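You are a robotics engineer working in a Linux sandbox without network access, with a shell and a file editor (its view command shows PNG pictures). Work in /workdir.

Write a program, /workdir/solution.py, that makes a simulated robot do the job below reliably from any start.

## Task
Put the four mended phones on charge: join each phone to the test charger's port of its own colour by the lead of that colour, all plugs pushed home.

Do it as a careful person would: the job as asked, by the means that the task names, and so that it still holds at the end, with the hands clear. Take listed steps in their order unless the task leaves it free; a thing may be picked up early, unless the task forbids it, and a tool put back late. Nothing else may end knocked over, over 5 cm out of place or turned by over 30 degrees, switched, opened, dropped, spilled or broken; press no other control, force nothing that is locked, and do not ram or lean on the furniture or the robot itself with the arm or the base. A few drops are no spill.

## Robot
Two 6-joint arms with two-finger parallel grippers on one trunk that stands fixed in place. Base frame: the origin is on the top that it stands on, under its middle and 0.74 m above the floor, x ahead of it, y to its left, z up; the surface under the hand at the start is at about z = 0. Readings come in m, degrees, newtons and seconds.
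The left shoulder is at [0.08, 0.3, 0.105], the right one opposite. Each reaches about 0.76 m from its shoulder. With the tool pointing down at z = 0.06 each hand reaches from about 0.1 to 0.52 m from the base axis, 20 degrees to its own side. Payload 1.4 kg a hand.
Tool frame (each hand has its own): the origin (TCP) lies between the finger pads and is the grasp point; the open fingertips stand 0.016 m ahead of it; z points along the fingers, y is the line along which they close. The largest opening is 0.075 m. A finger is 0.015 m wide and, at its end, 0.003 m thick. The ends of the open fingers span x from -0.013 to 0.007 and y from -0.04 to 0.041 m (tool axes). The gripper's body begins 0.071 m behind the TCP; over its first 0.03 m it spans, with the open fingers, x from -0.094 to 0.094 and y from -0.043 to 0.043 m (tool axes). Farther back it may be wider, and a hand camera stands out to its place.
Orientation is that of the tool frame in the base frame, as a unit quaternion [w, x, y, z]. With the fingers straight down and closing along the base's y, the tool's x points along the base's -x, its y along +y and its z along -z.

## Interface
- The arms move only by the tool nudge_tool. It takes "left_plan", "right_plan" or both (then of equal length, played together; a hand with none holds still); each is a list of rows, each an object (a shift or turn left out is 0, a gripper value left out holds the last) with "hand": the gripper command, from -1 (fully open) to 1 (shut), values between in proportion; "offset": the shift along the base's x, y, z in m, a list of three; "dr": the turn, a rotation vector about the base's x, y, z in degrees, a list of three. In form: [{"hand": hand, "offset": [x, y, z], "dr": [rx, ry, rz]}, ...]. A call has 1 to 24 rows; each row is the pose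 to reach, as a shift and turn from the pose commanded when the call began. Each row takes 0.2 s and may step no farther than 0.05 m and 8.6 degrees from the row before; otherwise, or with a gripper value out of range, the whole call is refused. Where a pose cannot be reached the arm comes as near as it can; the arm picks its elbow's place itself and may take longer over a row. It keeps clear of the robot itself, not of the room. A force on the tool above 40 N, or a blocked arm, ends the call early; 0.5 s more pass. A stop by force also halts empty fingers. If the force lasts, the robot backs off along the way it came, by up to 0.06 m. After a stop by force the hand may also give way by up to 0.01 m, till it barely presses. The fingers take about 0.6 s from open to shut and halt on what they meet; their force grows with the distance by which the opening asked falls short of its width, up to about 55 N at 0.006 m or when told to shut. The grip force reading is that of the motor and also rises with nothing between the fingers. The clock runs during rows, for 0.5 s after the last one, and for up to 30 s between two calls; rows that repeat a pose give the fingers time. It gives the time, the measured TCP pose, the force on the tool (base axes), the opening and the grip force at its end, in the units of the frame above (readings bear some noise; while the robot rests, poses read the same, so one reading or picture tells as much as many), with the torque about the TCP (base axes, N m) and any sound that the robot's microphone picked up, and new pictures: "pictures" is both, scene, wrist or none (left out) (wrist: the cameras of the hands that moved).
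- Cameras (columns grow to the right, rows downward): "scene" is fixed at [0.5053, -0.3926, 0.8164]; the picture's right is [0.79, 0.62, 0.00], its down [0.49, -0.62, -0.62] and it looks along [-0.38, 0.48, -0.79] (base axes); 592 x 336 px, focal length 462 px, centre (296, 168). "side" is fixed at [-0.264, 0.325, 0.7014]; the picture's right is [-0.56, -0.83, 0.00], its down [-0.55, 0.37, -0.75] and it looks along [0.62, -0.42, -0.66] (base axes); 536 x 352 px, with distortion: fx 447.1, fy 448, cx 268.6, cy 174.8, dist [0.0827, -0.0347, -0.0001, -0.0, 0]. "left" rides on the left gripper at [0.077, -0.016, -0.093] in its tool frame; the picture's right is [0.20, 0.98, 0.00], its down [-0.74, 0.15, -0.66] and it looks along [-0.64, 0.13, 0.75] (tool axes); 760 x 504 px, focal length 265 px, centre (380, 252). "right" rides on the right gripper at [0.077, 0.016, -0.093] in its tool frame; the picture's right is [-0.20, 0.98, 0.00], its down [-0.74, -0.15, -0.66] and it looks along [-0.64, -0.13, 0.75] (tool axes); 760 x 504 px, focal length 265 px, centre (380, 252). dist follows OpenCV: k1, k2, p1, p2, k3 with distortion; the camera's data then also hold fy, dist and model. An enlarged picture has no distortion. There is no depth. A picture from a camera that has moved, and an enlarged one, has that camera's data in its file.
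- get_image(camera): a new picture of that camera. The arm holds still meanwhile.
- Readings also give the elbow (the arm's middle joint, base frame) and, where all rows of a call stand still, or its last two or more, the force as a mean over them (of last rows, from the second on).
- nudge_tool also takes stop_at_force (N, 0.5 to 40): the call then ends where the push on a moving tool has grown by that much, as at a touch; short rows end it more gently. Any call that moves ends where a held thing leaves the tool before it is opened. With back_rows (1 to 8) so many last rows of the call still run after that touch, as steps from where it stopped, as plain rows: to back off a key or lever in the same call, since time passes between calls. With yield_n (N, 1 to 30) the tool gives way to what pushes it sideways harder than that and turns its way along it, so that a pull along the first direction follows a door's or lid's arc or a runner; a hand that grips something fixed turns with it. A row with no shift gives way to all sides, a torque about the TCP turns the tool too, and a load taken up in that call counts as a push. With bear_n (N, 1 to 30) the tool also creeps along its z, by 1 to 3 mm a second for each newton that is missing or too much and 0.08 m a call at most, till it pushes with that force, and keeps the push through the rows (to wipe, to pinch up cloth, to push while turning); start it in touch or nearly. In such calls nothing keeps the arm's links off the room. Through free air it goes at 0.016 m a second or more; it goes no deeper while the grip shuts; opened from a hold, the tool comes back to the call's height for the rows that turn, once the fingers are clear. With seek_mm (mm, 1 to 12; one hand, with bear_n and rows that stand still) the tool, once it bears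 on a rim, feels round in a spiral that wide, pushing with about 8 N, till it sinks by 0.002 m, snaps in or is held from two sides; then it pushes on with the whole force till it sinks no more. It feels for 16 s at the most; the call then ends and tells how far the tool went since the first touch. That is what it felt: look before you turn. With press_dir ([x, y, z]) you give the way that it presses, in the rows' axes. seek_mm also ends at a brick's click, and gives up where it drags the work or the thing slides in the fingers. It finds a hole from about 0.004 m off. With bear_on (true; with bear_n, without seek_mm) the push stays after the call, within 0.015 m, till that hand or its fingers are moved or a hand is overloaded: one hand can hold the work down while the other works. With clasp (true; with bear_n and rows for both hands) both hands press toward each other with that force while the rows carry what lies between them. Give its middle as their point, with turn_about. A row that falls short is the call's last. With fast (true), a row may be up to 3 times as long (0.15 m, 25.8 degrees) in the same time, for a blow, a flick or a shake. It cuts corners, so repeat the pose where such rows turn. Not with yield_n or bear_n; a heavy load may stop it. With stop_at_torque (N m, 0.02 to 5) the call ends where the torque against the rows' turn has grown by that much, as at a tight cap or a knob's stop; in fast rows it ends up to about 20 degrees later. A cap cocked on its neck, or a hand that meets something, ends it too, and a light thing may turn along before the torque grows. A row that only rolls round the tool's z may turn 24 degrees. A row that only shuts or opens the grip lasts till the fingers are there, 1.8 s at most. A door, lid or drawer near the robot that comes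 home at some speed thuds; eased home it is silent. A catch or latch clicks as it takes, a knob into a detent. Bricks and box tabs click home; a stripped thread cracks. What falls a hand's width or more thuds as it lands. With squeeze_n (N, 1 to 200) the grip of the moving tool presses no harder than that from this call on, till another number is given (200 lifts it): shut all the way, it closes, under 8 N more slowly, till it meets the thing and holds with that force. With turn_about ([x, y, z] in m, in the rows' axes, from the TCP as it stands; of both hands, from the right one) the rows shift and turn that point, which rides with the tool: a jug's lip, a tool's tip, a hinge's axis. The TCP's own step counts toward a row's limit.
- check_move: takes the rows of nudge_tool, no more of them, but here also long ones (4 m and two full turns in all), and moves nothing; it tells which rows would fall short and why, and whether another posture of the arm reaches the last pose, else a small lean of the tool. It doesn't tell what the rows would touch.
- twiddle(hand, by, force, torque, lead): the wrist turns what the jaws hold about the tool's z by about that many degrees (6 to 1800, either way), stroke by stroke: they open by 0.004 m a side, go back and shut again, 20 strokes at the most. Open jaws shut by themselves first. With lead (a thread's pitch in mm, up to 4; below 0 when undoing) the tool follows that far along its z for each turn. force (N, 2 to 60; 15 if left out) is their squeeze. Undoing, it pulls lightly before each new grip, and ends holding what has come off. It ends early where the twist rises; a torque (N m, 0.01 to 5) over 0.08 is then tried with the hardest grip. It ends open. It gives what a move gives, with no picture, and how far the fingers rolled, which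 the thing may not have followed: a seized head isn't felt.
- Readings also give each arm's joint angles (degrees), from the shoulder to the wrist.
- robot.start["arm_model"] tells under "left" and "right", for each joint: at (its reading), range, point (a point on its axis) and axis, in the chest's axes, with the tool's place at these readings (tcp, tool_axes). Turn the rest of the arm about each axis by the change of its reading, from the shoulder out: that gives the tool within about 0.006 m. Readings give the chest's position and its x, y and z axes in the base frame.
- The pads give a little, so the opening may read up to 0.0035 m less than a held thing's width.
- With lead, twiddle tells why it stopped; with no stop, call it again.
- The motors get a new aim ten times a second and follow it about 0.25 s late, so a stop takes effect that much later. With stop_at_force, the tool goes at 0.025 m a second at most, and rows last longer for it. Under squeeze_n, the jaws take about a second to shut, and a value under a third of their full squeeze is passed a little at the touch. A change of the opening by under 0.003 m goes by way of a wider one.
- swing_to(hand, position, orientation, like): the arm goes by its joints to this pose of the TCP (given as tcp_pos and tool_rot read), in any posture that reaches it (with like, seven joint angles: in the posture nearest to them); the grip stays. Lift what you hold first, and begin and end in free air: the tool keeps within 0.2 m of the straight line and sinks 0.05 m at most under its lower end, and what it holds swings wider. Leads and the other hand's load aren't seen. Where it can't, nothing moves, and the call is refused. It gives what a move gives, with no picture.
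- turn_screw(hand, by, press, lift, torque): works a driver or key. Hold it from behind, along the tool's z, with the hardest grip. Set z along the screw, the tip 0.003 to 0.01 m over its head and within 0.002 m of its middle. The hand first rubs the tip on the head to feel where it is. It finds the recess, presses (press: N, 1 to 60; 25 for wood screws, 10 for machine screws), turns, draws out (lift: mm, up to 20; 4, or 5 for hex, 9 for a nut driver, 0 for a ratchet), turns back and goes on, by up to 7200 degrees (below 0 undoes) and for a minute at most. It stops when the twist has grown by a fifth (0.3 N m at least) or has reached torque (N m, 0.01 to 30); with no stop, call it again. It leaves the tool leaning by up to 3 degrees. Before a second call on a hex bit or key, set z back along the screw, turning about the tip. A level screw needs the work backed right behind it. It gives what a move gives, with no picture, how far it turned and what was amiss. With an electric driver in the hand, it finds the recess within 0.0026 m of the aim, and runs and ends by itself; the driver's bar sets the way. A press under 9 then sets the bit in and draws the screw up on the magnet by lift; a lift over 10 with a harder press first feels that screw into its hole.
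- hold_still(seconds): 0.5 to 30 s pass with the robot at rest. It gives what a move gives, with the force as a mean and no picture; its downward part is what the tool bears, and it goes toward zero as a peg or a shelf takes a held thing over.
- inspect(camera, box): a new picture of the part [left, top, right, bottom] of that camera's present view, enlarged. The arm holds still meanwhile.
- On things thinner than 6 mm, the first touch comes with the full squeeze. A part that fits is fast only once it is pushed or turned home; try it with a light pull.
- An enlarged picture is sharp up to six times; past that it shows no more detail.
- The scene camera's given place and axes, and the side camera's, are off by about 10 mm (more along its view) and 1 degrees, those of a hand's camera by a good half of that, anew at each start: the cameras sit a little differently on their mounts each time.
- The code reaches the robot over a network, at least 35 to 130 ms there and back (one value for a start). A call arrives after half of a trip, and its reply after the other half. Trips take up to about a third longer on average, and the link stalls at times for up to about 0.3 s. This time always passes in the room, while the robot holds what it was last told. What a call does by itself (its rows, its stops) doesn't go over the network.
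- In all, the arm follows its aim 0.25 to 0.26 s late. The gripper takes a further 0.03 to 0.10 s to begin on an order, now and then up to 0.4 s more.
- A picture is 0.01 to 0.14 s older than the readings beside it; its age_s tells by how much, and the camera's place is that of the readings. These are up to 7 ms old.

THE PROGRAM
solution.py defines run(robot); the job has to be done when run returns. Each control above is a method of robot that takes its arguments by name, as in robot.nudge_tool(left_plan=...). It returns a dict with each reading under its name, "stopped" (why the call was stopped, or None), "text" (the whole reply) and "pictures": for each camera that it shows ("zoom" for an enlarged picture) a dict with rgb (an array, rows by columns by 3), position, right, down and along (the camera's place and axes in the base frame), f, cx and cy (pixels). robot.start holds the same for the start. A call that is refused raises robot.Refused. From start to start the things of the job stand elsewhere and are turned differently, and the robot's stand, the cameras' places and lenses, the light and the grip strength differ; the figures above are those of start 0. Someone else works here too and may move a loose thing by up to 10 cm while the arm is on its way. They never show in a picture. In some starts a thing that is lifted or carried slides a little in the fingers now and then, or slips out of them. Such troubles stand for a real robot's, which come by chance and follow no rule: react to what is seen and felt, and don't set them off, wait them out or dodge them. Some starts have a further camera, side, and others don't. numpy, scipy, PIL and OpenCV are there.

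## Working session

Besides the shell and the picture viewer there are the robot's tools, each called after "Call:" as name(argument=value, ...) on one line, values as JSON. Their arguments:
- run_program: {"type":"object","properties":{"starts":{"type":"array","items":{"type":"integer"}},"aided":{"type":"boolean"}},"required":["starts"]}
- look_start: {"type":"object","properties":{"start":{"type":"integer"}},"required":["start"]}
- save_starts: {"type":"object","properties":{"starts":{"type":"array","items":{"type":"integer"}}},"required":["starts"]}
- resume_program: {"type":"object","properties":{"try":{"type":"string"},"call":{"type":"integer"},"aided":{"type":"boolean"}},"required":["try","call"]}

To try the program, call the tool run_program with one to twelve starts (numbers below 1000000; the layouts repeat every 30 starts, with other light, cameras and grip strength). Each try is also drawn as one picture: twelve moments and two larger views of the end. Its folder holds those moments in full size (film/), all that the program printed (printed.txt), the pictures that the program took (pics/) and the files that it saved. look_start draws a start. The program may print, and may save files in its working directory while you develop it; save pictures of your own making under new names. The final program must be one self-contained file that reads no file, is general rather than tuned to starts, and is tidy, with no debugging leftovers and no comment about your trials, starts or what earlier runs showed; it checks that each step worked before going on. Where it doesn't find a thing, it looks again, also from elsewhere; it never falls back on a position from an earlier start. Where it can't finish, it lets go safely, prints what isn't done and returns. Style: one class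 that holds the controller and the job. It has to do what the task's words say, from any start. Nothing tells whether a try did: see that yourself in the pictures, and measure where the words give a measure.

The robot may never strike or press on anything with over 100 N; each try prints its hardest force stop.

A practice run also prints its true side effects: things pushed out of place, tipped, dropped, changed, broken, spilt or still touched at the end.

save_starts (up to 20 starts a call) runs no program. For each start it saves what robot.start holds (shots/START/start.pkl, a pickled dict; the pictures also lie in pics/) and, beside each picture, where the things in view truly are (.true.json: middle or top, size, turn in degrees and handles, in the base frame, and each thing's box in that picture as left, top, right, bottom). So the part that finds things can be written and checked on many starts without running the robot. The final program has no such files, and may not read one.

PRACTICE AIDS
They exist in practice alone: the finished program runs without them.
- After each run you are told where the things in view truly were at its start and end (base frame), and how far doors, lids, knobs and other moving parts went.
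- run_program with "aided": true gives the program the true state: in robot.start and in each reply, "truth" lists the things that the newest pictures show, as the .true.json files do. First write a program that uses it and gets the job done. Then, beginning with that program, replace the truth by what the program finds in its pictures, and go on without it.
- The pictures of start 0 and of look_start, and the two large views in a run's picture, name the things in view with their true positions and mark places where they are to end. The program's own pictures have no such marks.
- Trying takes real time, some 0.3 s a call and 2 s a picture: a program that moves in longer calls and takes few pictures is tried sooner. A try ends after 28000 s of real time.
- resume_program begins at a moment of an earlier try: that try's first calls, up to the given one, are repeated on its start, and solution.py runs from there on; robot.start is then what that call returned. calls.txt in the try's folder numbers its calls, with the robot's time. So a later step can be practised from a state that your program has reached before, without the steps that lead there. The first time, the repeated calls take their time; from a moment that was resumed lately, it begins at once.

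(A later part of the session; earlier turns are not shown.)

View /workdir/scratch/b.png

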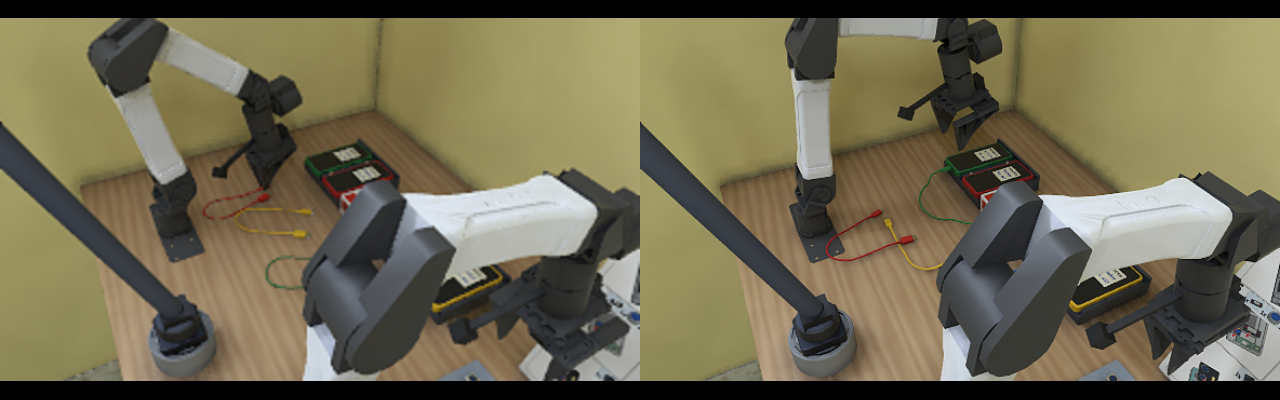

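View /workdir/scratch/a.png

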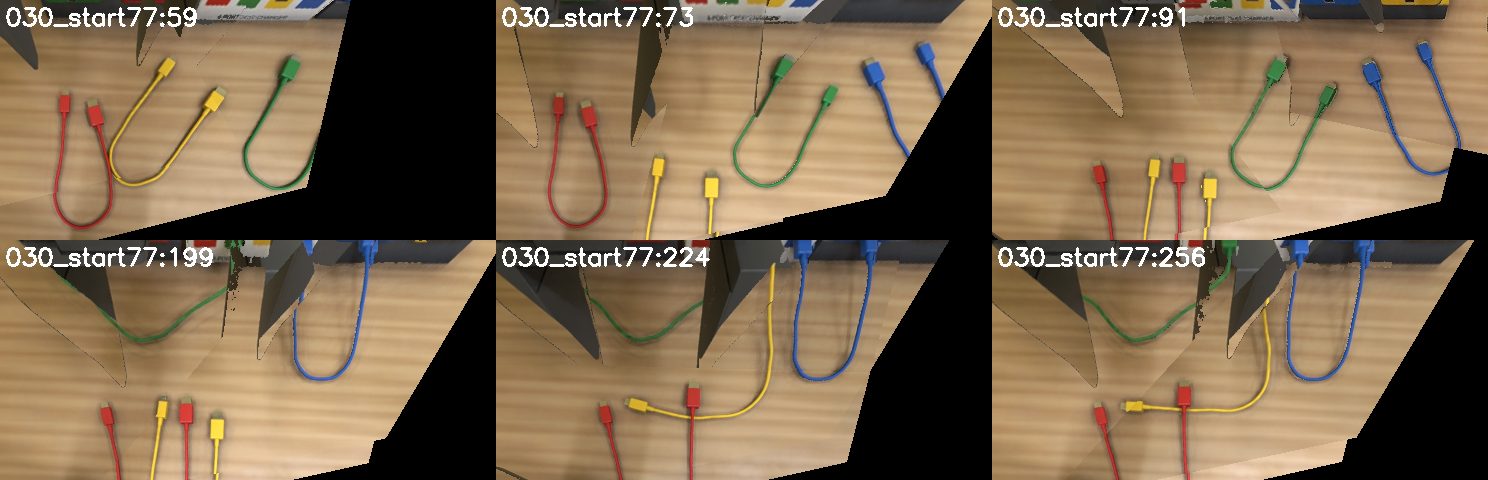

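```bash
cd /workdir && awk -F'[|\\]]' '$2>=285 && $2<=357' runs/030_start60/log.txt | grep -e PLAN -e costs -e MOVE | uniq -f1 | cut -c1-150 | sed 's/np.float64//g'; echo; awk -F'[|\\]]' '$2>=213 && $2<=295' runs/030_start70/log.txt | grep -e PLAN -e costs -e MOVE | uniq -f1| cut -c1-150| sed 's/np.float64//g' | head -8; grep -h -B12 "do not get round" runs/030_start{60,77}/log.txt | grep -e " down" -e TROUBLE | cut -c1-110;  SC=800 python3 tools/ov.py 3 1 030_start60:287,305,323,339 030_start70:215,295
```

```text
[618|285] PLAN ('red', 'blue') ['red'] ['red']
[618|285]   costs [((0.7), ('red', 'wide'))]
[623|287] PLAN ('red', 'blue') ['red'] ['red']
[623|287]   costs [((0.7), ('red', 'wide'))]
[623|287] MOVE right25 ('red', 'wide') [170.92 161.44   4.05] [0. 0. 0.] -> [173.89  94.46   4.  ] [0.   0.   1.37]
[660|303] PLAN ('red', 'blue') ['red'] ['red']
[660|303]   costs [((0.6), ('red', 'wide'))]
[664|305] PLAN ('red', 'blue') ['red'] ['red']
[664|305]   costs [((0.6), ('red', 'wide'))]
[664|305] MOVE right25 ('red', 'wide') [171.8   96.71   4.05] [ 0.  0. -9.] -> [194.32  76.94   4.  ] [0.   0.   1.37]
[696|320] PLAN ('red', 'blue') [] []
[696|320]   costs []
[705|323] PLAN ('red', 'blue') ['red'] ['red']
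[705|323]   costs [((1.4), ('red', 'wide'))]
[705|323] MOVE right25 ('red', 'wide') [184.29  75.25   4.05] [0. 0. 0.] -> [192.59 148.92   4.  ] [0.   0.   1.37]
[742|337] PLAN ('red', 'blue') ['red'] ['red']
[742|337]   costs [((0.6), ('red', 'wide'))]
[746|339] PLAN ('red', 'blue') ['red'] ['red']
[746|339]   costs [((0.6), ('red', 'wide'))]
[746|339] MOVE right25 ('red', 'wide') [188.41 154.31   4.05] [0. 0. 9.] -> [193.89  94.93   4.  ] [0.   0.   1.37]
[777|352] PLAN ('blue', 'red') [] []
[777|352]   costs []
[784|355] PLAN ('blue', 'red') [] []
[784|355]   costs []
[787|357] PLAN ('blue', 'red') [] []
[787|357]   costs []
[787|357] MOVE right25 ('blue', 'wide') [204.22 -54.02   4.05] [0. 0. 0.] -> False

[429|213] PLAN ('green', 'blue') ['blue', 'green'] ['green']
[429|213]   costs [((4.7), ('green', 'narrow'))]
[433|215] PLAN ('green', 'blue') ['blue', 'green'] ['green']
[433|215]   costs [((4.7), ('green', 'narrow'))]
[433|215] MOVE right0 ('green', 'narrow') [ 201.65 -197.5     3.5 ] [0. 0. 9.] -> [ 228.43 -167.55    4.  ] [ 0.    0.   -0.61]
[459|229] PLAN ('green', 'blue') ['blue'] ['blue']
[459|229]   costs [((5.5), ('blue', 'narrow'))]
[463|231] PLAN ('green', 'blue') ['blue', 'green'] ['green']
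[759|344]   down [-4.65 -2.84 -0.5 ] [ 4.6  -2.6  -1.56] [ 0.36 -0.51 -1.55]
[762|346]   down [-3.58 -0.8  -0.57] [ 3.37 -0.71 -0.97] [ 0.19  0.36 -0.31]
[766|348]   down [-3.66 -2.21 -0.47] [ 3.38 -2.01 -1.08] [ 0.4   0.41 -0.81]
[766|348] TROUBLE the fingers do not get round the plug
[855|386]   down [5.14 1.28 0.11] [-4.55  1.19  2.04] [-0.26 -0.46  0.01]
[858|388]   down [7.64 2.69 3.42] [-8.21  2.53  0.09] [-0.4  -0.5   0.31]
[862|390]   down [11.51  3.74  0.45] [-9.87  3.61  4.29] [-0.27 -2.3   0.6 ]
[862|390] TROUBLE the fingers do not get round the plug
[887|399]   down [ 5.82 -0.33  0.13] [-5.01 -0.31  2.26] [ 0.11 -1.    0.27]
[891|401]   down [8.09 2.9  5.56] [-9.39  2.6  -1.69] [-0.79 -0.89  0.45]
[895|403]   down [8.95 1.51 2.06] [-8.56  1.41  1.81] [-0.21 -1.31  0.41]
[895|403] TROUBLE the fingers do not get round the plug
[468|229]   down [-3.45  2.28 -0.99] [ 3.87  2.2  -0.64] [-0.22 -1.    0.22]
[472|231]   down [-2.65  6.08  2.29] [ 1.58  5.67 -3.23] [-1.29 -0.47 -0.1 ]
[476|233]   down [-3.37  2.82 -0.98] [ 3.12  2.68 -0.44] [-0.4   1.06  0.22]
[476|233] TROUBLE the fingers do not get round the plug
[503|244]   down [-4.61  0.44  1.18] [ 4.19  0.39 -3.14] [-0.16 -1.57 -0.02]
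[506|246]   down [-5.78  5.8   1.1 ] [ 4.74  5.41 -3.43] [-1.26  0.11 -0.22]
[510|248]   down [-3.04  6.46  2.72] [ 1.55  6.12 -3.74] [-0.78  0.16  1.13]
[510|248] TROUBLE the fingers do not get round the plug
[571|276]   down [ 5.42 18.28  8.37] [-8.26 17.17 -5.31] [-3.04 -0.54  1.54]
[571|276] TROUBLE the fingers do not get round the plug
[598|287]   down [ 3.33 14.13  8.46] [-6.33 13.02 -6.29] [-3.38 -0.8   0.23]
[598|287] TROUBLE the fingers do not get round the plug
```

View /workdir/scratch/a.png

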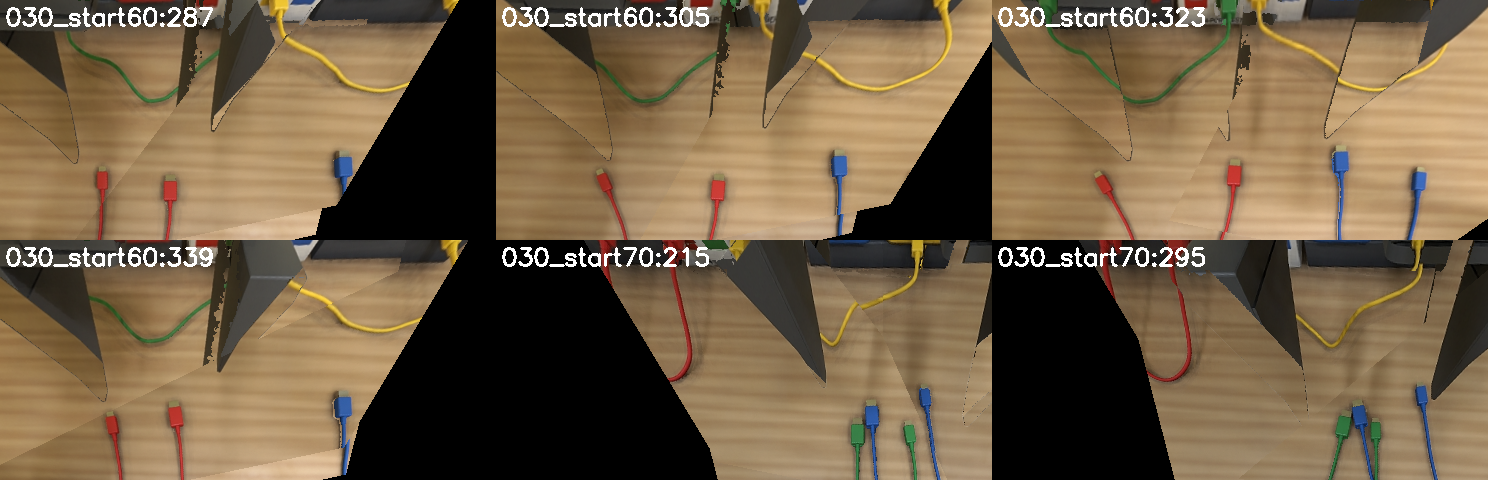

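```bash
cd /workdir && wc -l src/*.py && cat mk.sh && cat src/a_geom.py src/a_plan.py
```

```text
  168 src/a_geom.py
   47 src/a_plan.py
  385 src/b_vision.py
  361 src/c_arm.py
  382 src/d_job.py
  328 src/e_plan.py
   55 src/z_dev.py
 1726 total
#!/bin/bash
cd /workdir; cat src/[a-y]_*.py src/z_dev.py "$@" > solution.py; python3 -m py_compile solution.py; date
"""Put four phones on charge: each lead joins the phone and the charger port of its own colour.

The hand cameras find the ports and the plugs. Each plug is picked up, measured in the hand,
lined up with its port by sight, pushed home and checked.
"""
from collections import Counter
from contextlib import suppress
from itertools import combinations, permutations, product

import cv2
import numpy as np
from scipy.ndimage import map_coordinates
from scipy.optimize import least_squares
from scipy.spatial.distance import cdist

HANDS = ("left", "right")
COLOURS = ("red", "green", "yellow", "blue")
KINDS = ("wide", "narrow")
# Levels of likeness at which a plug's outline is sought; a blue top mirrors the room and looks grey.
CUTS = {"red": (0.5, 0.33), "green": (0.5, 0.33, 0.18), "yellow": (0.5, 0.33, 0.18), "blue": (0.3, 0.05, -0.1)}

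# Sizes of the parts, m. A plug's frame lies in the middle of its body, x towards its metal tip.
BODY = {"wide": np.array([0.0230, 0.0158, 0.0081]), "narrow": np.array([0.0210, 0.0120, 0.0070])}
BODY_RADIUS = 0.002
SHELL = {"wide": 0.009, "narrow": 0.007}
SLOT = {"wide": np.array([0.01395, 0.00635]), "narrow": np.array([0.01025, 0.0044])}  # mid-rim
RIM = 0.00067
PORT_HEIGHT = 0.031
CABLE_LENGTH = 0.28
TETHER = 0.195  # farther apart than this, one plug tows the other
SPREAD = 0.072  # between the plugs of a lead that lies relaxed
GIVE = 0.05  # by so much a plug lags when its partner is moved
SIDING = 0.195  # so far from the ports a loose plug is clear of every lead that is plugged in

# The hand. TIP is the rear corner of the finger ends in the tool frame.
TIP = np.array([0.0047, 0.0, 0.0185])
TIP_INSET = 0.0017
FULL_OPENING = 0.075
TILT = 25.0
GRIP_DEPTH = 0.005  # from the rear of a plug's body to TIP
CARRY_HEIGHT = 0.064  # of the TCP with a plug in the fingers
TRAVEL_HEIGHT = 0.082
LEAN = np.array([0.445, 0.29])  # how far an upper arm may lean backwards and outwards, as sines
ROOM = np.array([0.08, 0.055])  # that a hand's camera keeps from the axes of the trunk and of its shoulder
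JOINTS = [0, 1, 3, 4, 5, 6]
DEADBAND = np.radians([0.45, 1.2, 1.0, 0.7, 0.85, 0.65])
STIFFNESS = np.array([80.0, 80.0, 80.0, 10.0, 10.0, 10.0])  # N m / rad
CORNERS = np.array([[a, b, c] for a in (-1, 1) for b in (-1, 1) for c in (-1, 1)], float)
TABLE = np.stack(np.meshgrid(np.arange(0.05, 0.50, 0.001), np.arange(-0.50, 0.55, 0.001), 0.004), -1)[:, :, 0]


# ---------------------------------------------------------------- geometry

def rot(vector):
    return cv2.Rodrigues(np.asarray(vector, float))[0]


def rotvec(matrix):
    skew = np.array([matrix[2, 1] - matrix[1, 2], matrix[0, 2] - matrix[2, 0], matrix[1, 0] - matrix[0, 1]]) / 2
    sine, cosine = np.linalg.norm(skew), (np.trace(matrix) - 1) / 2
    if sine < 1e-6:
        return skew if cosine > 0 else cv2.Rodrigues(np.ascontiguousarray(matrix))[0].ravel()
    return skew / sine * np.arctan2(sine, cosine)


def frame(position=(0, 0, 0), axes=np.eye(3)):
    pose = np.eye(4)
    pose[:3, :3], pose[:3, 3] = axes, position
    return pose


def inv(pose):
    return frame(-pose[:3, :3].T @ pose[:3, 3], pose[:3, :3].T)


def apply(pose, points):
    return np.asarray(points) @ pose[:3, :3].T + pose[:3, 3]


def unit(vectors):
    return vectors / (np.linalg.norm(vectors, axis=-1, keepdims=True) + 1e-12)


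def square_up(matrix):
    u, _, vt = np.linalg.svd(matrix)
    return u @ vt


def quaternion_matrix(quaternion):
    w, v = quaternion[0], np.array(quaternion[1:], float)
    return rot(unit(v) * 2 * np.arctan2(np.linalg.norm(v), w))


def heading(pose):
    return np.arctan2(pose[1, 0], pose[0, 0])


def level(position, yaw):
    return frame(position, rot([0, 0, yaw]))


def hand_axes(yaw, tilt):
    """Tool axes with the camera looking along yaw (rad) and the fingers leaning ahead by tilt (deg)."""
    return rot([0, 0, yaw]) @ rot([0, -np.radians(tilt), 0]) @ np.diag([-1.0, 1.0, -1.0])


def pitch(pose):
    return -np.arcsin(pose[2, 0])


def unrolled(pose):
    return frame(pose[:3, 3], rot([0, 0, heading(pose)]) @ rot([0, pitch(pose), 0]))


def raised(pose, height):
    """The pose, lifted to at least this height."""
    return frame([0, 0, max(0.0, height - pose[2, 3])]) @ pose


def grip_pose(kind, tilt=TILT):
    """The tool in the frame of a plug that it grips."""
    axes = hand_axes(0, tilt)
    return frame(np.array([GRIP_DEPTH - BODY[kind][0] / 2, 0, -BODY[kind][2] / 2]) - axes @ TIP, axes)


def nose_of(kind):
    """The end of a plug's metal tip, in the plug's frame."""
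    return frame([BODY[kind][0] / 2 + SHELL[kind], 0, 0])


def between(a, b, share):
    turn = rot(rotvec(b[:3, :3] @ a[:3, :3].T) * share)
    return frame(a[:3, 3] + (b[:3, 3] - a[:3, 3]) * share, turn @ a[:3, :3])


def gap(a, b):
    """Distance (m) and angle (deg) between two poses."""
    return np.linalg.norm(a[:3, 3] - b[:3, 3]), np.degrees(np.linalg.norm(rotvec(a[:3, :3] @ b[:3, :3].T)))


def forward(chain, q, jacobian=False):
    """Tool pose at joint angles q, and on request its Jacobian."""
    turn, shift, axes, points = np.eye(3), np.zeros(3), [], []
    for axis, point, angle in zip(chain["axes"], chain["points"], q - chain["home"]):
        axes.append(turn @ axis)
        points.append(turn @ point + shift)
        step = rot(axis * angle)
        shift = shift + turn @ (point - step @ point)
        turn = turn @ step
    pose = frame(shift, turn) @ chain["tool"]
    if not jacobian:
        return pose
    axes = np.array(axes)
    return pose, np.vstack([np.cross(axes, pose[:3, 3] - np.array(points)).T, axes.T])


def inverse(chain, pose, q):
    """Joint angles near q that reach the pose, or None."""
    q = np.array(q, float)
    for _ in range(40):
        now, jac = forward(chain, q, True)
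        error = np.r_[pose[:3, 3] - now[:3, 3], rotvec(pose[:3, :3] @ now[:3, :3].T)]
        if np.abs(error).max() < 1e-6:
            return q
        step = np.linalg.solve(jac.T @ jac + 1e-7 * np.eye(6), jac.T @ error)
        q += step * min(1.0, 0.4 / np.abs(step).max())
    return None


# ---------------------------------------------------------------- the leads on the table

def partner_of(name):
    return name[0], KINDS[name[1] == "wide"]


def lead_shape(first, second):
    """Plan view of a lead between two plug poses: points from the middle of one plug to that of the other."""
    ends = [pose[:2, 3] - 0.02 * pose[:2, 0] for pose in (first, second)]
    t, reach = np.linspace(0, 1, 36)[:, None], np.arange(0.02, 0.25, 0.005)[:, None, None]
    curves = ((1 - t) ** 3 * ends[0] + 3 * t * (1 - t) ** 2 * (ends[0] - reach * first[:2, 0])
              + 3 * t ** 2 * (1 - t) * (ends[1] - reach * second[:2, 0]) + t ** 3 * ends[1])
    lengths = np.linalg.norm(np.diff(curves, axis=1), axis=2).sum(1)
    return np.vstack([first[:2, 3], curves[np.abs(lengths - CABLE_LENGTH).argmin()], second[:2, 3]])


def outside(plug, shape):
    """How far a plug lies outside the loop of a lead, m; below 0 inside."""
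    return -cv2.pointPolygonTest(shape.astype(np.float32), tuple(plug[:2, 3]), True)


def room_round(plug, points, along=(-0.014, -0.006, 0.002)):
    """Distance from places on a plug's axis, by default where the fingers come down, to the nearest of some points."""
    axis = plug[:2, 3] + np.array(along)[:, None] * plug[:2, 0]
    return np.linalg.norm(axis[:, None] - points, axis=2).min(initial=1.0)


def towed(plug, partner, side):
    """About where a loose plug ends up when its partner, on whose given side it lies, is taken to a pose."""
    offset = apply(inv(partner), plug[:3, 3])
    offset[1] = side * np.clip(side * offset[1], 0.09, 0.14)
    offset[0] += 0.04
    offset[:2] *= min(1.0, TETHER / np.linalg.norm(offset[:2]))
    return level(apply(partner, offset), heading(partner) + side * 0.6)


def cable_behind(plug, points):
    """Poses along the cable behind a plug, about 0.01 m apart, as far as it shows among some points."""
    place, way, poses = plug[:2, 3] - 0.025 * plug[:2, 0], -plug[:2, 0], []
    for _ in range(8):
        place = place + 0.01 * way
        near = points[np.linalg.norm(points - place, axis=1) < 0.008]
        if len(near) > 4:
            way, place = unit(0.015 * way + near.mean(0) - place), near.mean(0)
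            poses.append(level([*place, 0.004], np.arctan2(-way[1], -way[0])))
    return poses
```

```bash
cd /workdir && cat src/c_arm.py src/z_dev.py scratch/e12.py
```

```text
def find_fingertips(pic):
    """Pixels of the two finger ends in a close picture of the open hand, or None."""
    dark = finger_mask(pic)
    mask = cv2.morphologyEx(dark[:-len(dark) // 6].astype(np.uint8), cv2.MORPH_OPEN, np.ones((5, 5), np.uint8))
    count, labels, stats, _ = cv2.connectedComponentsWithStats(mask)
    rooted = [k for k in range(1, count) if stats[k, 1] + stats[k, 3] == mask.shape[0] and stats[k, 4] > 600]
    rows, columns = np.nonzero(np.isin(labels, rooted))
    tips = []
    for half in (columns < mask.shape[1] / 2, columns >= mask.shape[1] / 2):
        if not half.any() or rows[half].min() < 5:
            return None
        top = rows[half].min()
        end = half & (rows < top + 0.007 * pic["f"])
        if np.ptp(columns[end]) > 0.04 * pic["f"]:
            return None
        tips.append([columns[end].mean(), top + 0.001 * pic["f"]])
    return np.array(tips)


class Trouble(Exception):
    """A step did not work."""


class PhoneCharging:
    """The controller of both arms, and the job."""

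    def __init__(self, robot):
        self.robot = robot
        self.reading = robot.start
        self.arms = {hand: self.new_arm(hand) for hand in HANDS}
        self.ports = {}
        self.sightings = []
        self.plugs = {}
        self.done = set()
        self.scores = {}  # of the plugs that were seen since the last move
        self.cables = {colour: np.zeros((0, 2)) for colour in COLOURS}
        self.crossings = []
        self.traced = set()  # the leads whose bend was seen since the last move
        self.sides = {}
        self.spans = {}
        self.reach = {}
        self.setbacks = Counter()
        self.snags = Counter()  # signs that a plug cannot be picked up where it lies
        self.shifts = Counter()
        self.searched = False
        self.held = None
        self.row = level([0.42, 0, PORT_HEIGHT], 0)

    def note(self, *words):
        pass

    # ------------------------------------------------------------ the arms

    def new_arm(self, hand):
        start = self.robot.start
        model = start["arm_model"][hand]
        chest = frame(start["chest position"], np.array(start["chest axes"]).T)
        chain = {"home": np.radians(model["at"])[JOINTS],
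                 "axes": unit(np.array(model["axis"])[JOINTS] @ chest[:3, :3].T),
                 "points": apply(chest, np.array(model["point"])[JOINTS]),
                 "tool": chest @ frame(model["tcp"], square_up(np.array(model["tool_axes"]).T))}
        pic = start["pictures"][hand]
        mount = inv(chain["tool"]) @ self.read_camera(pic)
        lens = {"f": pic["f"], "cx": pic["cx"], "cy": pic["cy"], "size": np.array(pic["rgb"].shape[1::-1])}
        return {"chain": chain, "range": np.radians(model["range"])[JOINTS], "side": 1 if hand == "left" else -1,
                "q": chain["home"].copy(), "aim": chain["home"].copy(), "edges": np.array([-DEADBAND, DEADBAND]),
                "parked": True, "lens": lens, "read_mount": mount, "mount": mount.copy(), "error": np.zeros(9)}

    @staticmethod
    def read_camera(pic):
        return frame(pic["position"], square_up(np.array([pic["right"], pic["down"], pic["along"]]).T))

    def take(self, reply):
        """Keep a reply's readings; the joint angles are sharpened by the finer reading of the tool."""
        self.reading = reply
        for hand, arm in self.arms.items():
            coarse = np.radians(reply[hand + "_joint angles"])[JOINTS]
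            pose, jac = forward(arm["chain"], coarse, True)
            turn = rotvec(quaternion_matrix(reply[hand + "_tool_rot"]) @ pose[:3, :3].T)
            error = np.r_[np.array(reply[hand + "_tcp_pos"]) - pose[:3, 3], turn]
            weight = np.array([14.0] * 3 + [1.0] * 3)
            system = np.vstack([jac * weight[:, None], np.eye(6)])
            arm["q"] = coarse + np.linalg.lstsq(system, np.r_[error * weight, np.zeros(6)], rcond=None)[0]
        return reply

    def tool(self, hand, q=None, error=None):
        """Best estimate of the tool's true pose."""
        arm = self.arms[hand]
        q, error = arm["q"] if q is None else q, arm["error"] if error is None else error
        return forward(arm["chain"], q + error[:6]) @ frame(error[6:])

    def solve(self, hand, pose, near=None, margin=2.5):
        """Joint readings at which the tool truly has this pose, or None."""
        arm = self.arms[hand]
        near = arm["q"] if near is None else near
        q = inverse(arm["chain"], pose @ frame(-arm["error"][6:]), near + arm["error"][:6])
        if q is None:
            return None
        q = q - arm["error"][:6]
        low, high = (arm["range"] + np.radians([margin, -margin])).T
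        lean = np.sin(np.radians(margin) - q[1]) * np.array([np.cos(q[0]), np.sin(q[0])])
        room = cdist([(pose @ arm["mount"])[:2, 3]], [[0, 0], arm["chain"]["points"][0, :2]])[0] - 0.002 * margin
        return q if np.r_[q > low, q < high, lean < LEAN, room > ROOM].all() else None

    def can_reach(self, hand, *poses):
        """Whether a hand gets to the poses, with something to spare."""
        return all(self.solve(hand, pose, self.seed(hand, pose), margin=4.0) is not None for pose in poses)

    def seed(self, hand, pose):
        """Rough joint angles for a pose, to start the search from."""
        arm = self.arms[hand]
        offset = pose[:3, 3] - arm["chain"]["points"][0]
        bearing = np.arctan2(offset[1], offset[0])
        yaw = np.arctan2(-pose[0, 1], pose[1, 1])
        return np.array([-arm["side"] * bearing, 0.3, 1.7, 0.9, np.pi / 2, arm["side"] * (yaw - bearing)])

    def send(self, hand, aims, **options):
        """Command joint aims, one to a row."""
        arm = self.arms[hand]
        grip = options.pop("grip", None)
        steps, last = [], arm["aim"]
        for aim in aims:
            distance, angle = gap(forward(arm["chain"], aim), forward(arm["chain"], last))
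            count = int(max(1, np.ceil(distance / 0.045), np.ceil(angle / 7.5)))
            steps += [last + (aim - last) * (k + 1) / count for k in range(count)]
            last = aim
        for first in range(0, len(steps), 24):
            origin, rows = forward(arm["chain"], arm["aim"]), []
            for aim in steps[first:first + 24]:
                pose = forward(arm["chain"], aim)
                rows.append({"offset": (pose[:3, 3] - origin[:3, 3]).tolist(),
                             "dr": np.degrees(rotvec(pose[:3, :3] @ origin[:3, :3].T)).tolist()})
                if grip is not None:
                    rows[-1]["hand"] = float(grip)
            try:
                reply = self.take(self.robot.nudge_tool(**{hand + "_plan": rows}, **options))
            except self.robot.Refused as refusal:
                raise Trouble(f"a move of the {hand} arm was refused: {refusal}") from None
            arm["aim"] = aim
            if reply["stopped"] or "out of reach" in reply["text"]:
                self.note("SEND", reply["stopped"], reply["text"])
                arm["aim"] = arm["q"].copy()
                raise Trouble(f"the {hand} arm did not get through its move")
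        return reply

    def follow(self, hand, path, learn=True, loads=None, **options):
        """Lead the joints along a path. Each aim runs ahead of its joint by its friction, and by loads if given."""
        arm = self.arms[hand]
        loads = np.zeros((len(path), 6)) if loads is None else loads
        middle, half = arm["edges"].mean(0), (arm["edges"][1] - arm["edges"][0]) / 2
        start, lead = arm["q"], arm["aim"] - arm["q"]
        marks = [start] + list(path)
        aims, way = [], np.zeros(6)
        for k in range(len(path)):
            ahead = marks[min(k + 3, len(path))] - marks[k]
            way = np.clip(way + ahead / np.radians(0.06), -1, 1) if k == 0 or len(path) - k > 2 else way
            if k == 0:
                aims += [start + lead + (middle + half * way - lead) * share for share in (0.5, 0.85)]
            aims.append(path[k] + middle + half * way + loads[k])
        reply = self.send(hand, aims + [aims[-1]], **options)
        if learn:
            miss = np.clip(path[-1] - arm["q"], -0.01, 0.01) * (np.abs(way) == 1)
            arm["edges"] += miss * np.array([np.where(way < 0, 0.5, 0.15), np.where(way > 0, 0.5, 0.15)])
        return reply

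    def plan(self, hand, poses, step=0.03, turn=6.0, least=1):
        """Joint path along straight lines through true tool poses, or None. High up it skirts the trunk."""
        marks, last, path = [], self.tool(hand), [self.arms[hand]["q"]]
        for pose in poses:
            distance, angle = gap(last, pose)
            count = int(max(least, np.ceil(distance / step - 1e-6), np.ceil(angle / turn - 1e-3)))
            marks += [between(last, pose, (k + 1) / count) for k in range(count)]
            last = pose
        for mark in marks:
            free = mark is not marks[-1] and mark[2, 3] > CARRY_HEIGHT - 0.005
            tries = (self.solve(hand, frame([ahead, 0, 0]) @ mark, path[-1], margin=1.5)
                     for ahead in np.arange(0, 0.08 if free else 0.001, 0.005))
            path.append(next((q for q in tries if q is not None), None))
            if path[-1] is None:
                return None
        return path[1:]

    def go(self, hand, *poses, step=0.03, turn=6.0, least=1, **options):
        path = self.plan(hand, poses, step, turn, least)
        if path is None:
            raise Trouble(f"the {hand} arm cannot reach")
        return self.follow(hand, path, **options)

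    def withdraw(self, hand, height=TRAVEL_HEIGHT):
        """Lift a low hand, close to the ports also away from them; at the end of its reach, from the shoulder."""
        arm, tool = self.arms[hand], self.tool(hand)
        if tool[2, 3] > height - 0.012:
            return
        back = frame([-np.interp(self.depth(tool), [0.05, 0.1], [0.008, 0]), 0, 0]) @ tool
        path = self.plan(hand, [raised(back, min(height, tool[2, 3] + 0.02)), raised(back, height)], step=0.01)
        if path is None:
            step = np.eye(6)[1] * (height - tool[2, 3]) / forward(arm["chain"], arm["q"], True)[1][2, 1]
            step[2] = -0.1 * (arm["q"][1] < 0)
            path = [arm["q"] + step * share for share in (0.2, 0.4, 0.7, 1.0)]
        self.follow(hand, path, learn=False)

    def travel(self, hand, pose, **options):
        """Take a hand to a pose by way of a height that clears the bench; the other hand makes room first."""
        arm, other = self.arms[hand], HANDS[hand == "left"]
        if not self.arms[other]["parked"]:
            self.park(other)
        arm["parked"] = False
        self.withdraw(hand)
        up, over = raised(self.tool(hand), TRAVEL_HEIGHT), raised(pose, TRAVEL_HEIGHT)
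        end = self.solve(hand, over, self.seed(hand, over))
        if self.plan(hand, [up, over]) is None and end is not None:
            path = (self.plan(hand, [up]) or [arm["q"]])
            self.follow(hand, path + list(np.linspace(path[-1], end, 12)[1:]), **options)
            up = over
        return self.go(hand, up, over, pose, **options)

    def open_to(self, hand, width):
        arm = self.arms[hand]
        return self.send(hand, [arm["aim"]] * 3, grip=1 - 2 * width / FULL_OPENING)

    # ------------------------------------------------------------ the cameras

    def look(self, hand, point=None, zoom=1.0):
        """A picture from a hand's camera; with a point (camera frame), an enlarged one around it."""
        arm = self.arms[hand]
        if point is None:
            pic = dict(self.robot.get_image(camera=hand)["pictures"][hand])
        else:
            size = arm["lens"]["size"]
            corner = np.clip(project(arm["lens"], point) - size / zoom / 2, 0, size - size / zoom)
            box = [int(round(value)) for value in np.r_[corner, corner + size / zoom]]
            pic = dict(self.robot.inspect(camera=hand, box=box)["pictures"]["zoom"])
        q = inverse(arm["chain"], self.read_camera(pic) @ inv(arm["read_mount"]), arm["q"])
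        pic.update(hand=hand, q=arm["q"] if q is None else q)
        pic["pose"] = self.camera(hand, pic["q"])
        return pic

    def camera(self, hand, q=None, error=None):
        return self.tool(hand, q, error) @ self.arms[hand]["mount"]

    def look_at(self, hand, place, zoom):
        return self.look(hand, apply(inv(self.camera(hand)), place), zoom)

    def find_own_fingers(self, hand):
        """Tie the camera to the fingers by where it sees their open ends, the same in two views."""
        arm, places = self.arms[hand], []
        for x, y, yaw in ((0.25, 0.22, 0), (0.24, 0.14, 0), (0.25, 0.05, -20), (0.22, 0.10, 15), (0.28, 0.0, -45),
                          (0.27, 0.18, -30), (0.21, 0.2, -10)):
            pose = frame([x, y * arm["side"], TRAVEL_HEIGHT], hand_axes(np.radians(yaw * arm["side"]), 0))
            self.travel(hand, pose, grip=-1)
            pic = self.look(hand, apply(inv(arm["read_mount"]), TIP), 3.0)
            tips = find_fingertips(pic)
            if tips is None:
                continue
            sight = rays(pic, tips) @ arm["mount"][:3, :3].T
            span = np.array([0, self.reading[hand + "_grip_width"] + 2 * TIP_INSET, 0])
            ends = sight * np.linalg.lstsq(np.c_[-sight[0], sight[1]], span, rcond=None)[0][:, None]
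            place = TIP - ends.mean(0)
            self.note("fingers", hand, (place - arm["read_mount"][:3, 3]) * 1e3, (ends[1] - ends[0]) * 1e3)
            alike = [other for other in places if np.linalg.norm(other - place) < 0.001]
            if alike:
                arm["mount"][:3, 3] = (place + alike[0]) / 2
                return
            if np.linalg.norm(ends[1] - ends[0] - span) < 0.003:
                places.append(place)
        if places:
            arm["mount"][:3, 3] = np.median(places, 0)

    def spot_ports(self, pic):
        """Measure every empty port that a picture shows; a port that is empty is not done."""
        upright = pic["pose"][:3, :3].T @ self.row[:3, :3]
        for colour, pixel, area in find_slots(pic):
            sight = rays(pic, pixel)[0]
            facing = abs(sight @ upright[:, 0])
            depths = {kind: pic["f"] * np.sqrt(np.prod(SLOT[kind] + RIM) * facing / sight[2] ** 3 / area)
                      for kind in KINDS}
            flanks = apply(frame(sight * depths["wide"], upright), [[0, y, 0] for y in (-0.018, 0.018)])
            same = sample(colour_map(pic, colour), project(pic, flanks)) > 0.5
            kind = "narrow" if same.all() else "wide"
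            guess = frame(sight * depths[kind], upright)
            if same[0] != same[1] or abs((pic["pose"] @ guess)[2, 3] - PORT_HEIGHT) > 0.04:
                continue
            fit = fit_port(pic, colour, kind, guess, 0.02, turn=5.0)
            if fit and fit["share"] > 0.7:
                self.sightings.append((pic["hand"], pic["q"], (colour, kind), fit["pose"]))
                self.ports.setdefault((colour, kind), pic["pose"] @ fit["pose"])
                self.done.discard((colour, kind))

    def calibrate(self):
        """Fit the places of the ports and the errors of both arms to all sightings of ports."""
        names = sorted(self.ports)

        def unpack(x):
            row = level([x[18], 0, PORT_HEIGHT], x[19])
            return row, {name: row @ frame(x[20 + 3 * k:23 + 3 * k]) for k, name in enumerate(names)}

        def misfit(x):
            ports, cameras, out = unpack(x)[1], {}, []
            for hand, q, name, seen in self.sightings:
                key = hand, q.tobytes()
                if key not in cameras:
                    cameras[key] = inv(self.camera(hand, q, x[:9] if hand == "left" else x[9:18]))
                expected = cameras[key] @ ports[name]
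                off, sight = seen[:3, 3] - expected[:3, 3], unit(seen[:3, 3])
                out += [(off - 0.6 * (off @ sight) * sight) / 0.0012,
                        rotvec(seen[:3, :3] @ expected[:3, :3].T) / np.radians(1.5)]
            out = np.concatenate(out)
            return np.r_[np.sign(out) * 2 * np.sqrt(np.log1p(out ** 2 / 4)), x / spread]

        spread = np.r_[([0.035] * 6 + [0.003] * 3) * 2, 10, 1, [0.001, 10, 0.001] * len(names)]
        ahead = np.median([port[0, 3] for port in self.ports.values()])
        guess = np.r_[self.arms["left"]["error"], self.arms["right"]["error"], ahead, heading(self.row),
                      np.ravel([[0, self.ports[name][1, 3], 0] for name in names])]
        x = least_squares(misfit, guess, x_scale=np.minimum(spread, 0.03), method="lm", max_nfev=1500).x
        self.arms["left"]["error"], self.arms["right"]["error"] = x[:9], x[9:18]
        self.row, self.ports = unpack(x)
        self.note("calib", len(self.sightings), np.degrees(x[:6]), x[6:9] * 1e3, np.degrees(x[9:15]), x[15:18] * 1e3,
                  "\n row", x[18], np.degrees(x[19]), {n: (p[:3, 3] * 1e3).round(1).tolist() for n, p in self.ports.items()},
                  "\n rms", np.sqrt((misfit(x)[:-len(x)].reshape(-1, 6) ** 2).mean(0)))

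    def park(self, hand):
        side = self.arms[hand]["side"]
        self.travel(hand, frame([0.37, 0.30 * side, 0.13], hand_axes(0, 10)))
        self.arms[hand]["parked"] = True

    def middle(self):
        """Pose of the middle of the charger's face."""
        across = [port[1, 3] for name, port in self.ports.items() if name[1] == "wide"]
        y = np.mean(across) if across else 0.0
        return frame([self.row[0, 3] - y * np.tan(heading(self.row)), y, PORT_HEIGHT], self.row[:3, :3])

    def view_row(self, hand, back, across, height, yaw, tilt):
        """Look for ports from a place given from the charger; across and yaw count towards the hand's own side."""
        side, middle = self.arms[hand]["side"], self.middle()
        y = side * np.clip(side * middle[1, 3] + across, -0.03, 0.33)
        pose = frame([middle[0, 3] - back, y, height], hand_axes(np.radians(yaw * side), tilt))
        if not self.can_reach(hand, pose):
            return
        self.travel(hand, pose, grip=-1)
        camera = self.camera(hand)[:3, 3]
        for turn in (-22, 22):
            y = camera[1] + (middle[0, 3] - camera[0]) * np.tan(np.radians(yaw * side + turn))
            self.spot_ports(self.look_at(hand, [middle[0, 3], y, PORT_HEIGHT], 3.0))
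        if self.ports:
            self.row[0, 3] = np.median([port[0, 3] for port in self.ports.values()])

    def survey(self):
        """Find the eight ports, and learn each arm's errors from them."""
        for hand in HANDS:
            self.find_own_fingers(hand)
            for view in ((0.08, 0.06, 0.10, 0, 25), (0.06, -0.03, 0.09, 20, 30), (0.07, 0.15, 0.09, -30, 25),
                         (0.05, 0.19, 0.09, 0, 25)):
                self.view_row(hand, *view)
        for hand in HANDS[::-1]:
            for view in ((0.09, 0.28, 0.08, 0, 25), (0.09, 0.12, 0.08, 0, 25), (0.09, 0.0, 0.08, 0, 25)):
                if len(self.ports) < len(COLOURS) * len(KINDS):
                    self.view_row(hand, *view)
        if not self.ports:
            raise Trouble("no port can be seen")
        self.calibrate()


import pickle, time, traceback, copy, os
np.set_printoptions(precision=2, suppress=True, linewidth=170)
LOG=open('log.txt','w'); print(os.getcwd(),file=LOG)
class Link:
    def __init__(self, robot): self._r=robot; self.n=0; self.start=robot.start; self.Refused=robot.Refused; self.truth={}
    def __getattr__(self, name):
        f=getattr(self._r,name)
        def g(**k):
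            self.n+=1
            r=f(**k)
            for l in r.get('text','').split('\n'):
                if 'heard' in l: print(f"[{r.get('clock',0):.0f}|{self.n}] HEARD",l,file=LOG,flush=True)
            if r.get('truth'):
                t=r['truth']; t=t['things'] if isinstance(t,dict) else t
                self.truth={x['name']:x for x in t}
            return r
        return g
class Dev(PhoneCharging):
    def __init__(self, robot, resume=None):
        robot=Link(robot); self.pics=[]; self.marks={}
        if resume:
            n,st=pickle.load(open(f'/workdir/runs/{resume[0]}/dev.pkl','rb'))['marks'][resume[1]]
            self.__dict__.update(st); self.robot=robot; robot.n=n
        else: super().__init__(robot)
    def note(self, *w): print(f"[{self.reading['clock']:.0f}|{self.robot.n}]", *w, file=LOG, flush=True)
    def look(self, *a, **k):
        pic = super().look(*a, **k)
        d={k: v for k, v in pic.items() if k!='rgb'}; d.update(mount=self.arms[pic['hand']]['mount'].copy(), clock=self.reading['clock'], n=self.robot.n, truth=self.robot.truth, width=self.reading[pic['hand']+'_grip_width'], held=copy.deepcopy(self.held))
        self.pics.append(d)
        return pic
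    def state(self):
        st={k: v for k, v in self.__dict__.items() if k not in ('robot', 'pics', 'marks')}
        st['reading']={k:v for k,v in st['reading'].items() if k!='pictures'}
        return copy.deepcopy(st)
    def mark(self, name):
        self.marks[name]=(self.robot.n,self.state()); self.note('MARK',name,self.robot.n)
    def checkpoint(self):
        self.mark(f'm{len(self.marks)}'); self.dump()
    def dump(self):
        pickle.dump(dict(pics=self.pics, state=self.state(), marks=self.marks), open('dev.pkl', 'wb'))
def fmt(T): return f"{T[:3,3]*1e3} {np.degrees(rotvec(T[:3,:3]))}"
RESUME=None
def run(robot):
    job = Dev(robot, RESUME)
    try: experiment(job)
    except Exception as e: traceback.print_exc(file=LOG); LOG.flush(); print('EXC',repr(e)[:80])
    job.dump()
def tr(job,colour,cam='scene',box=None):
    if cam: job.robot.inspect(camera=cam,box=box) if box else job.robot.get_image(camera=cam)
    out=[]
    for k in (f'narrow {colour} plug',f'wide {colour} plug'):
        t=job.robot.truth.get(k); out.append(t and f"{(np.array(t['centre'])*1e3).astype(int)} yaw {t.get('yaw',0)+90:.0f} tilt {t.get('tilt')} z {t.get('foot_top_z')}")
    job.note('   TRUE',*out)
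def experiment(job):
    if not RESUME: job.survey(); job.mark('survey')
    job.work()
    job.mark('end')
    for h in HANDS:
        if not job.arms[h]['parked']: job.park(h)
    print('done',len(job.done))
```

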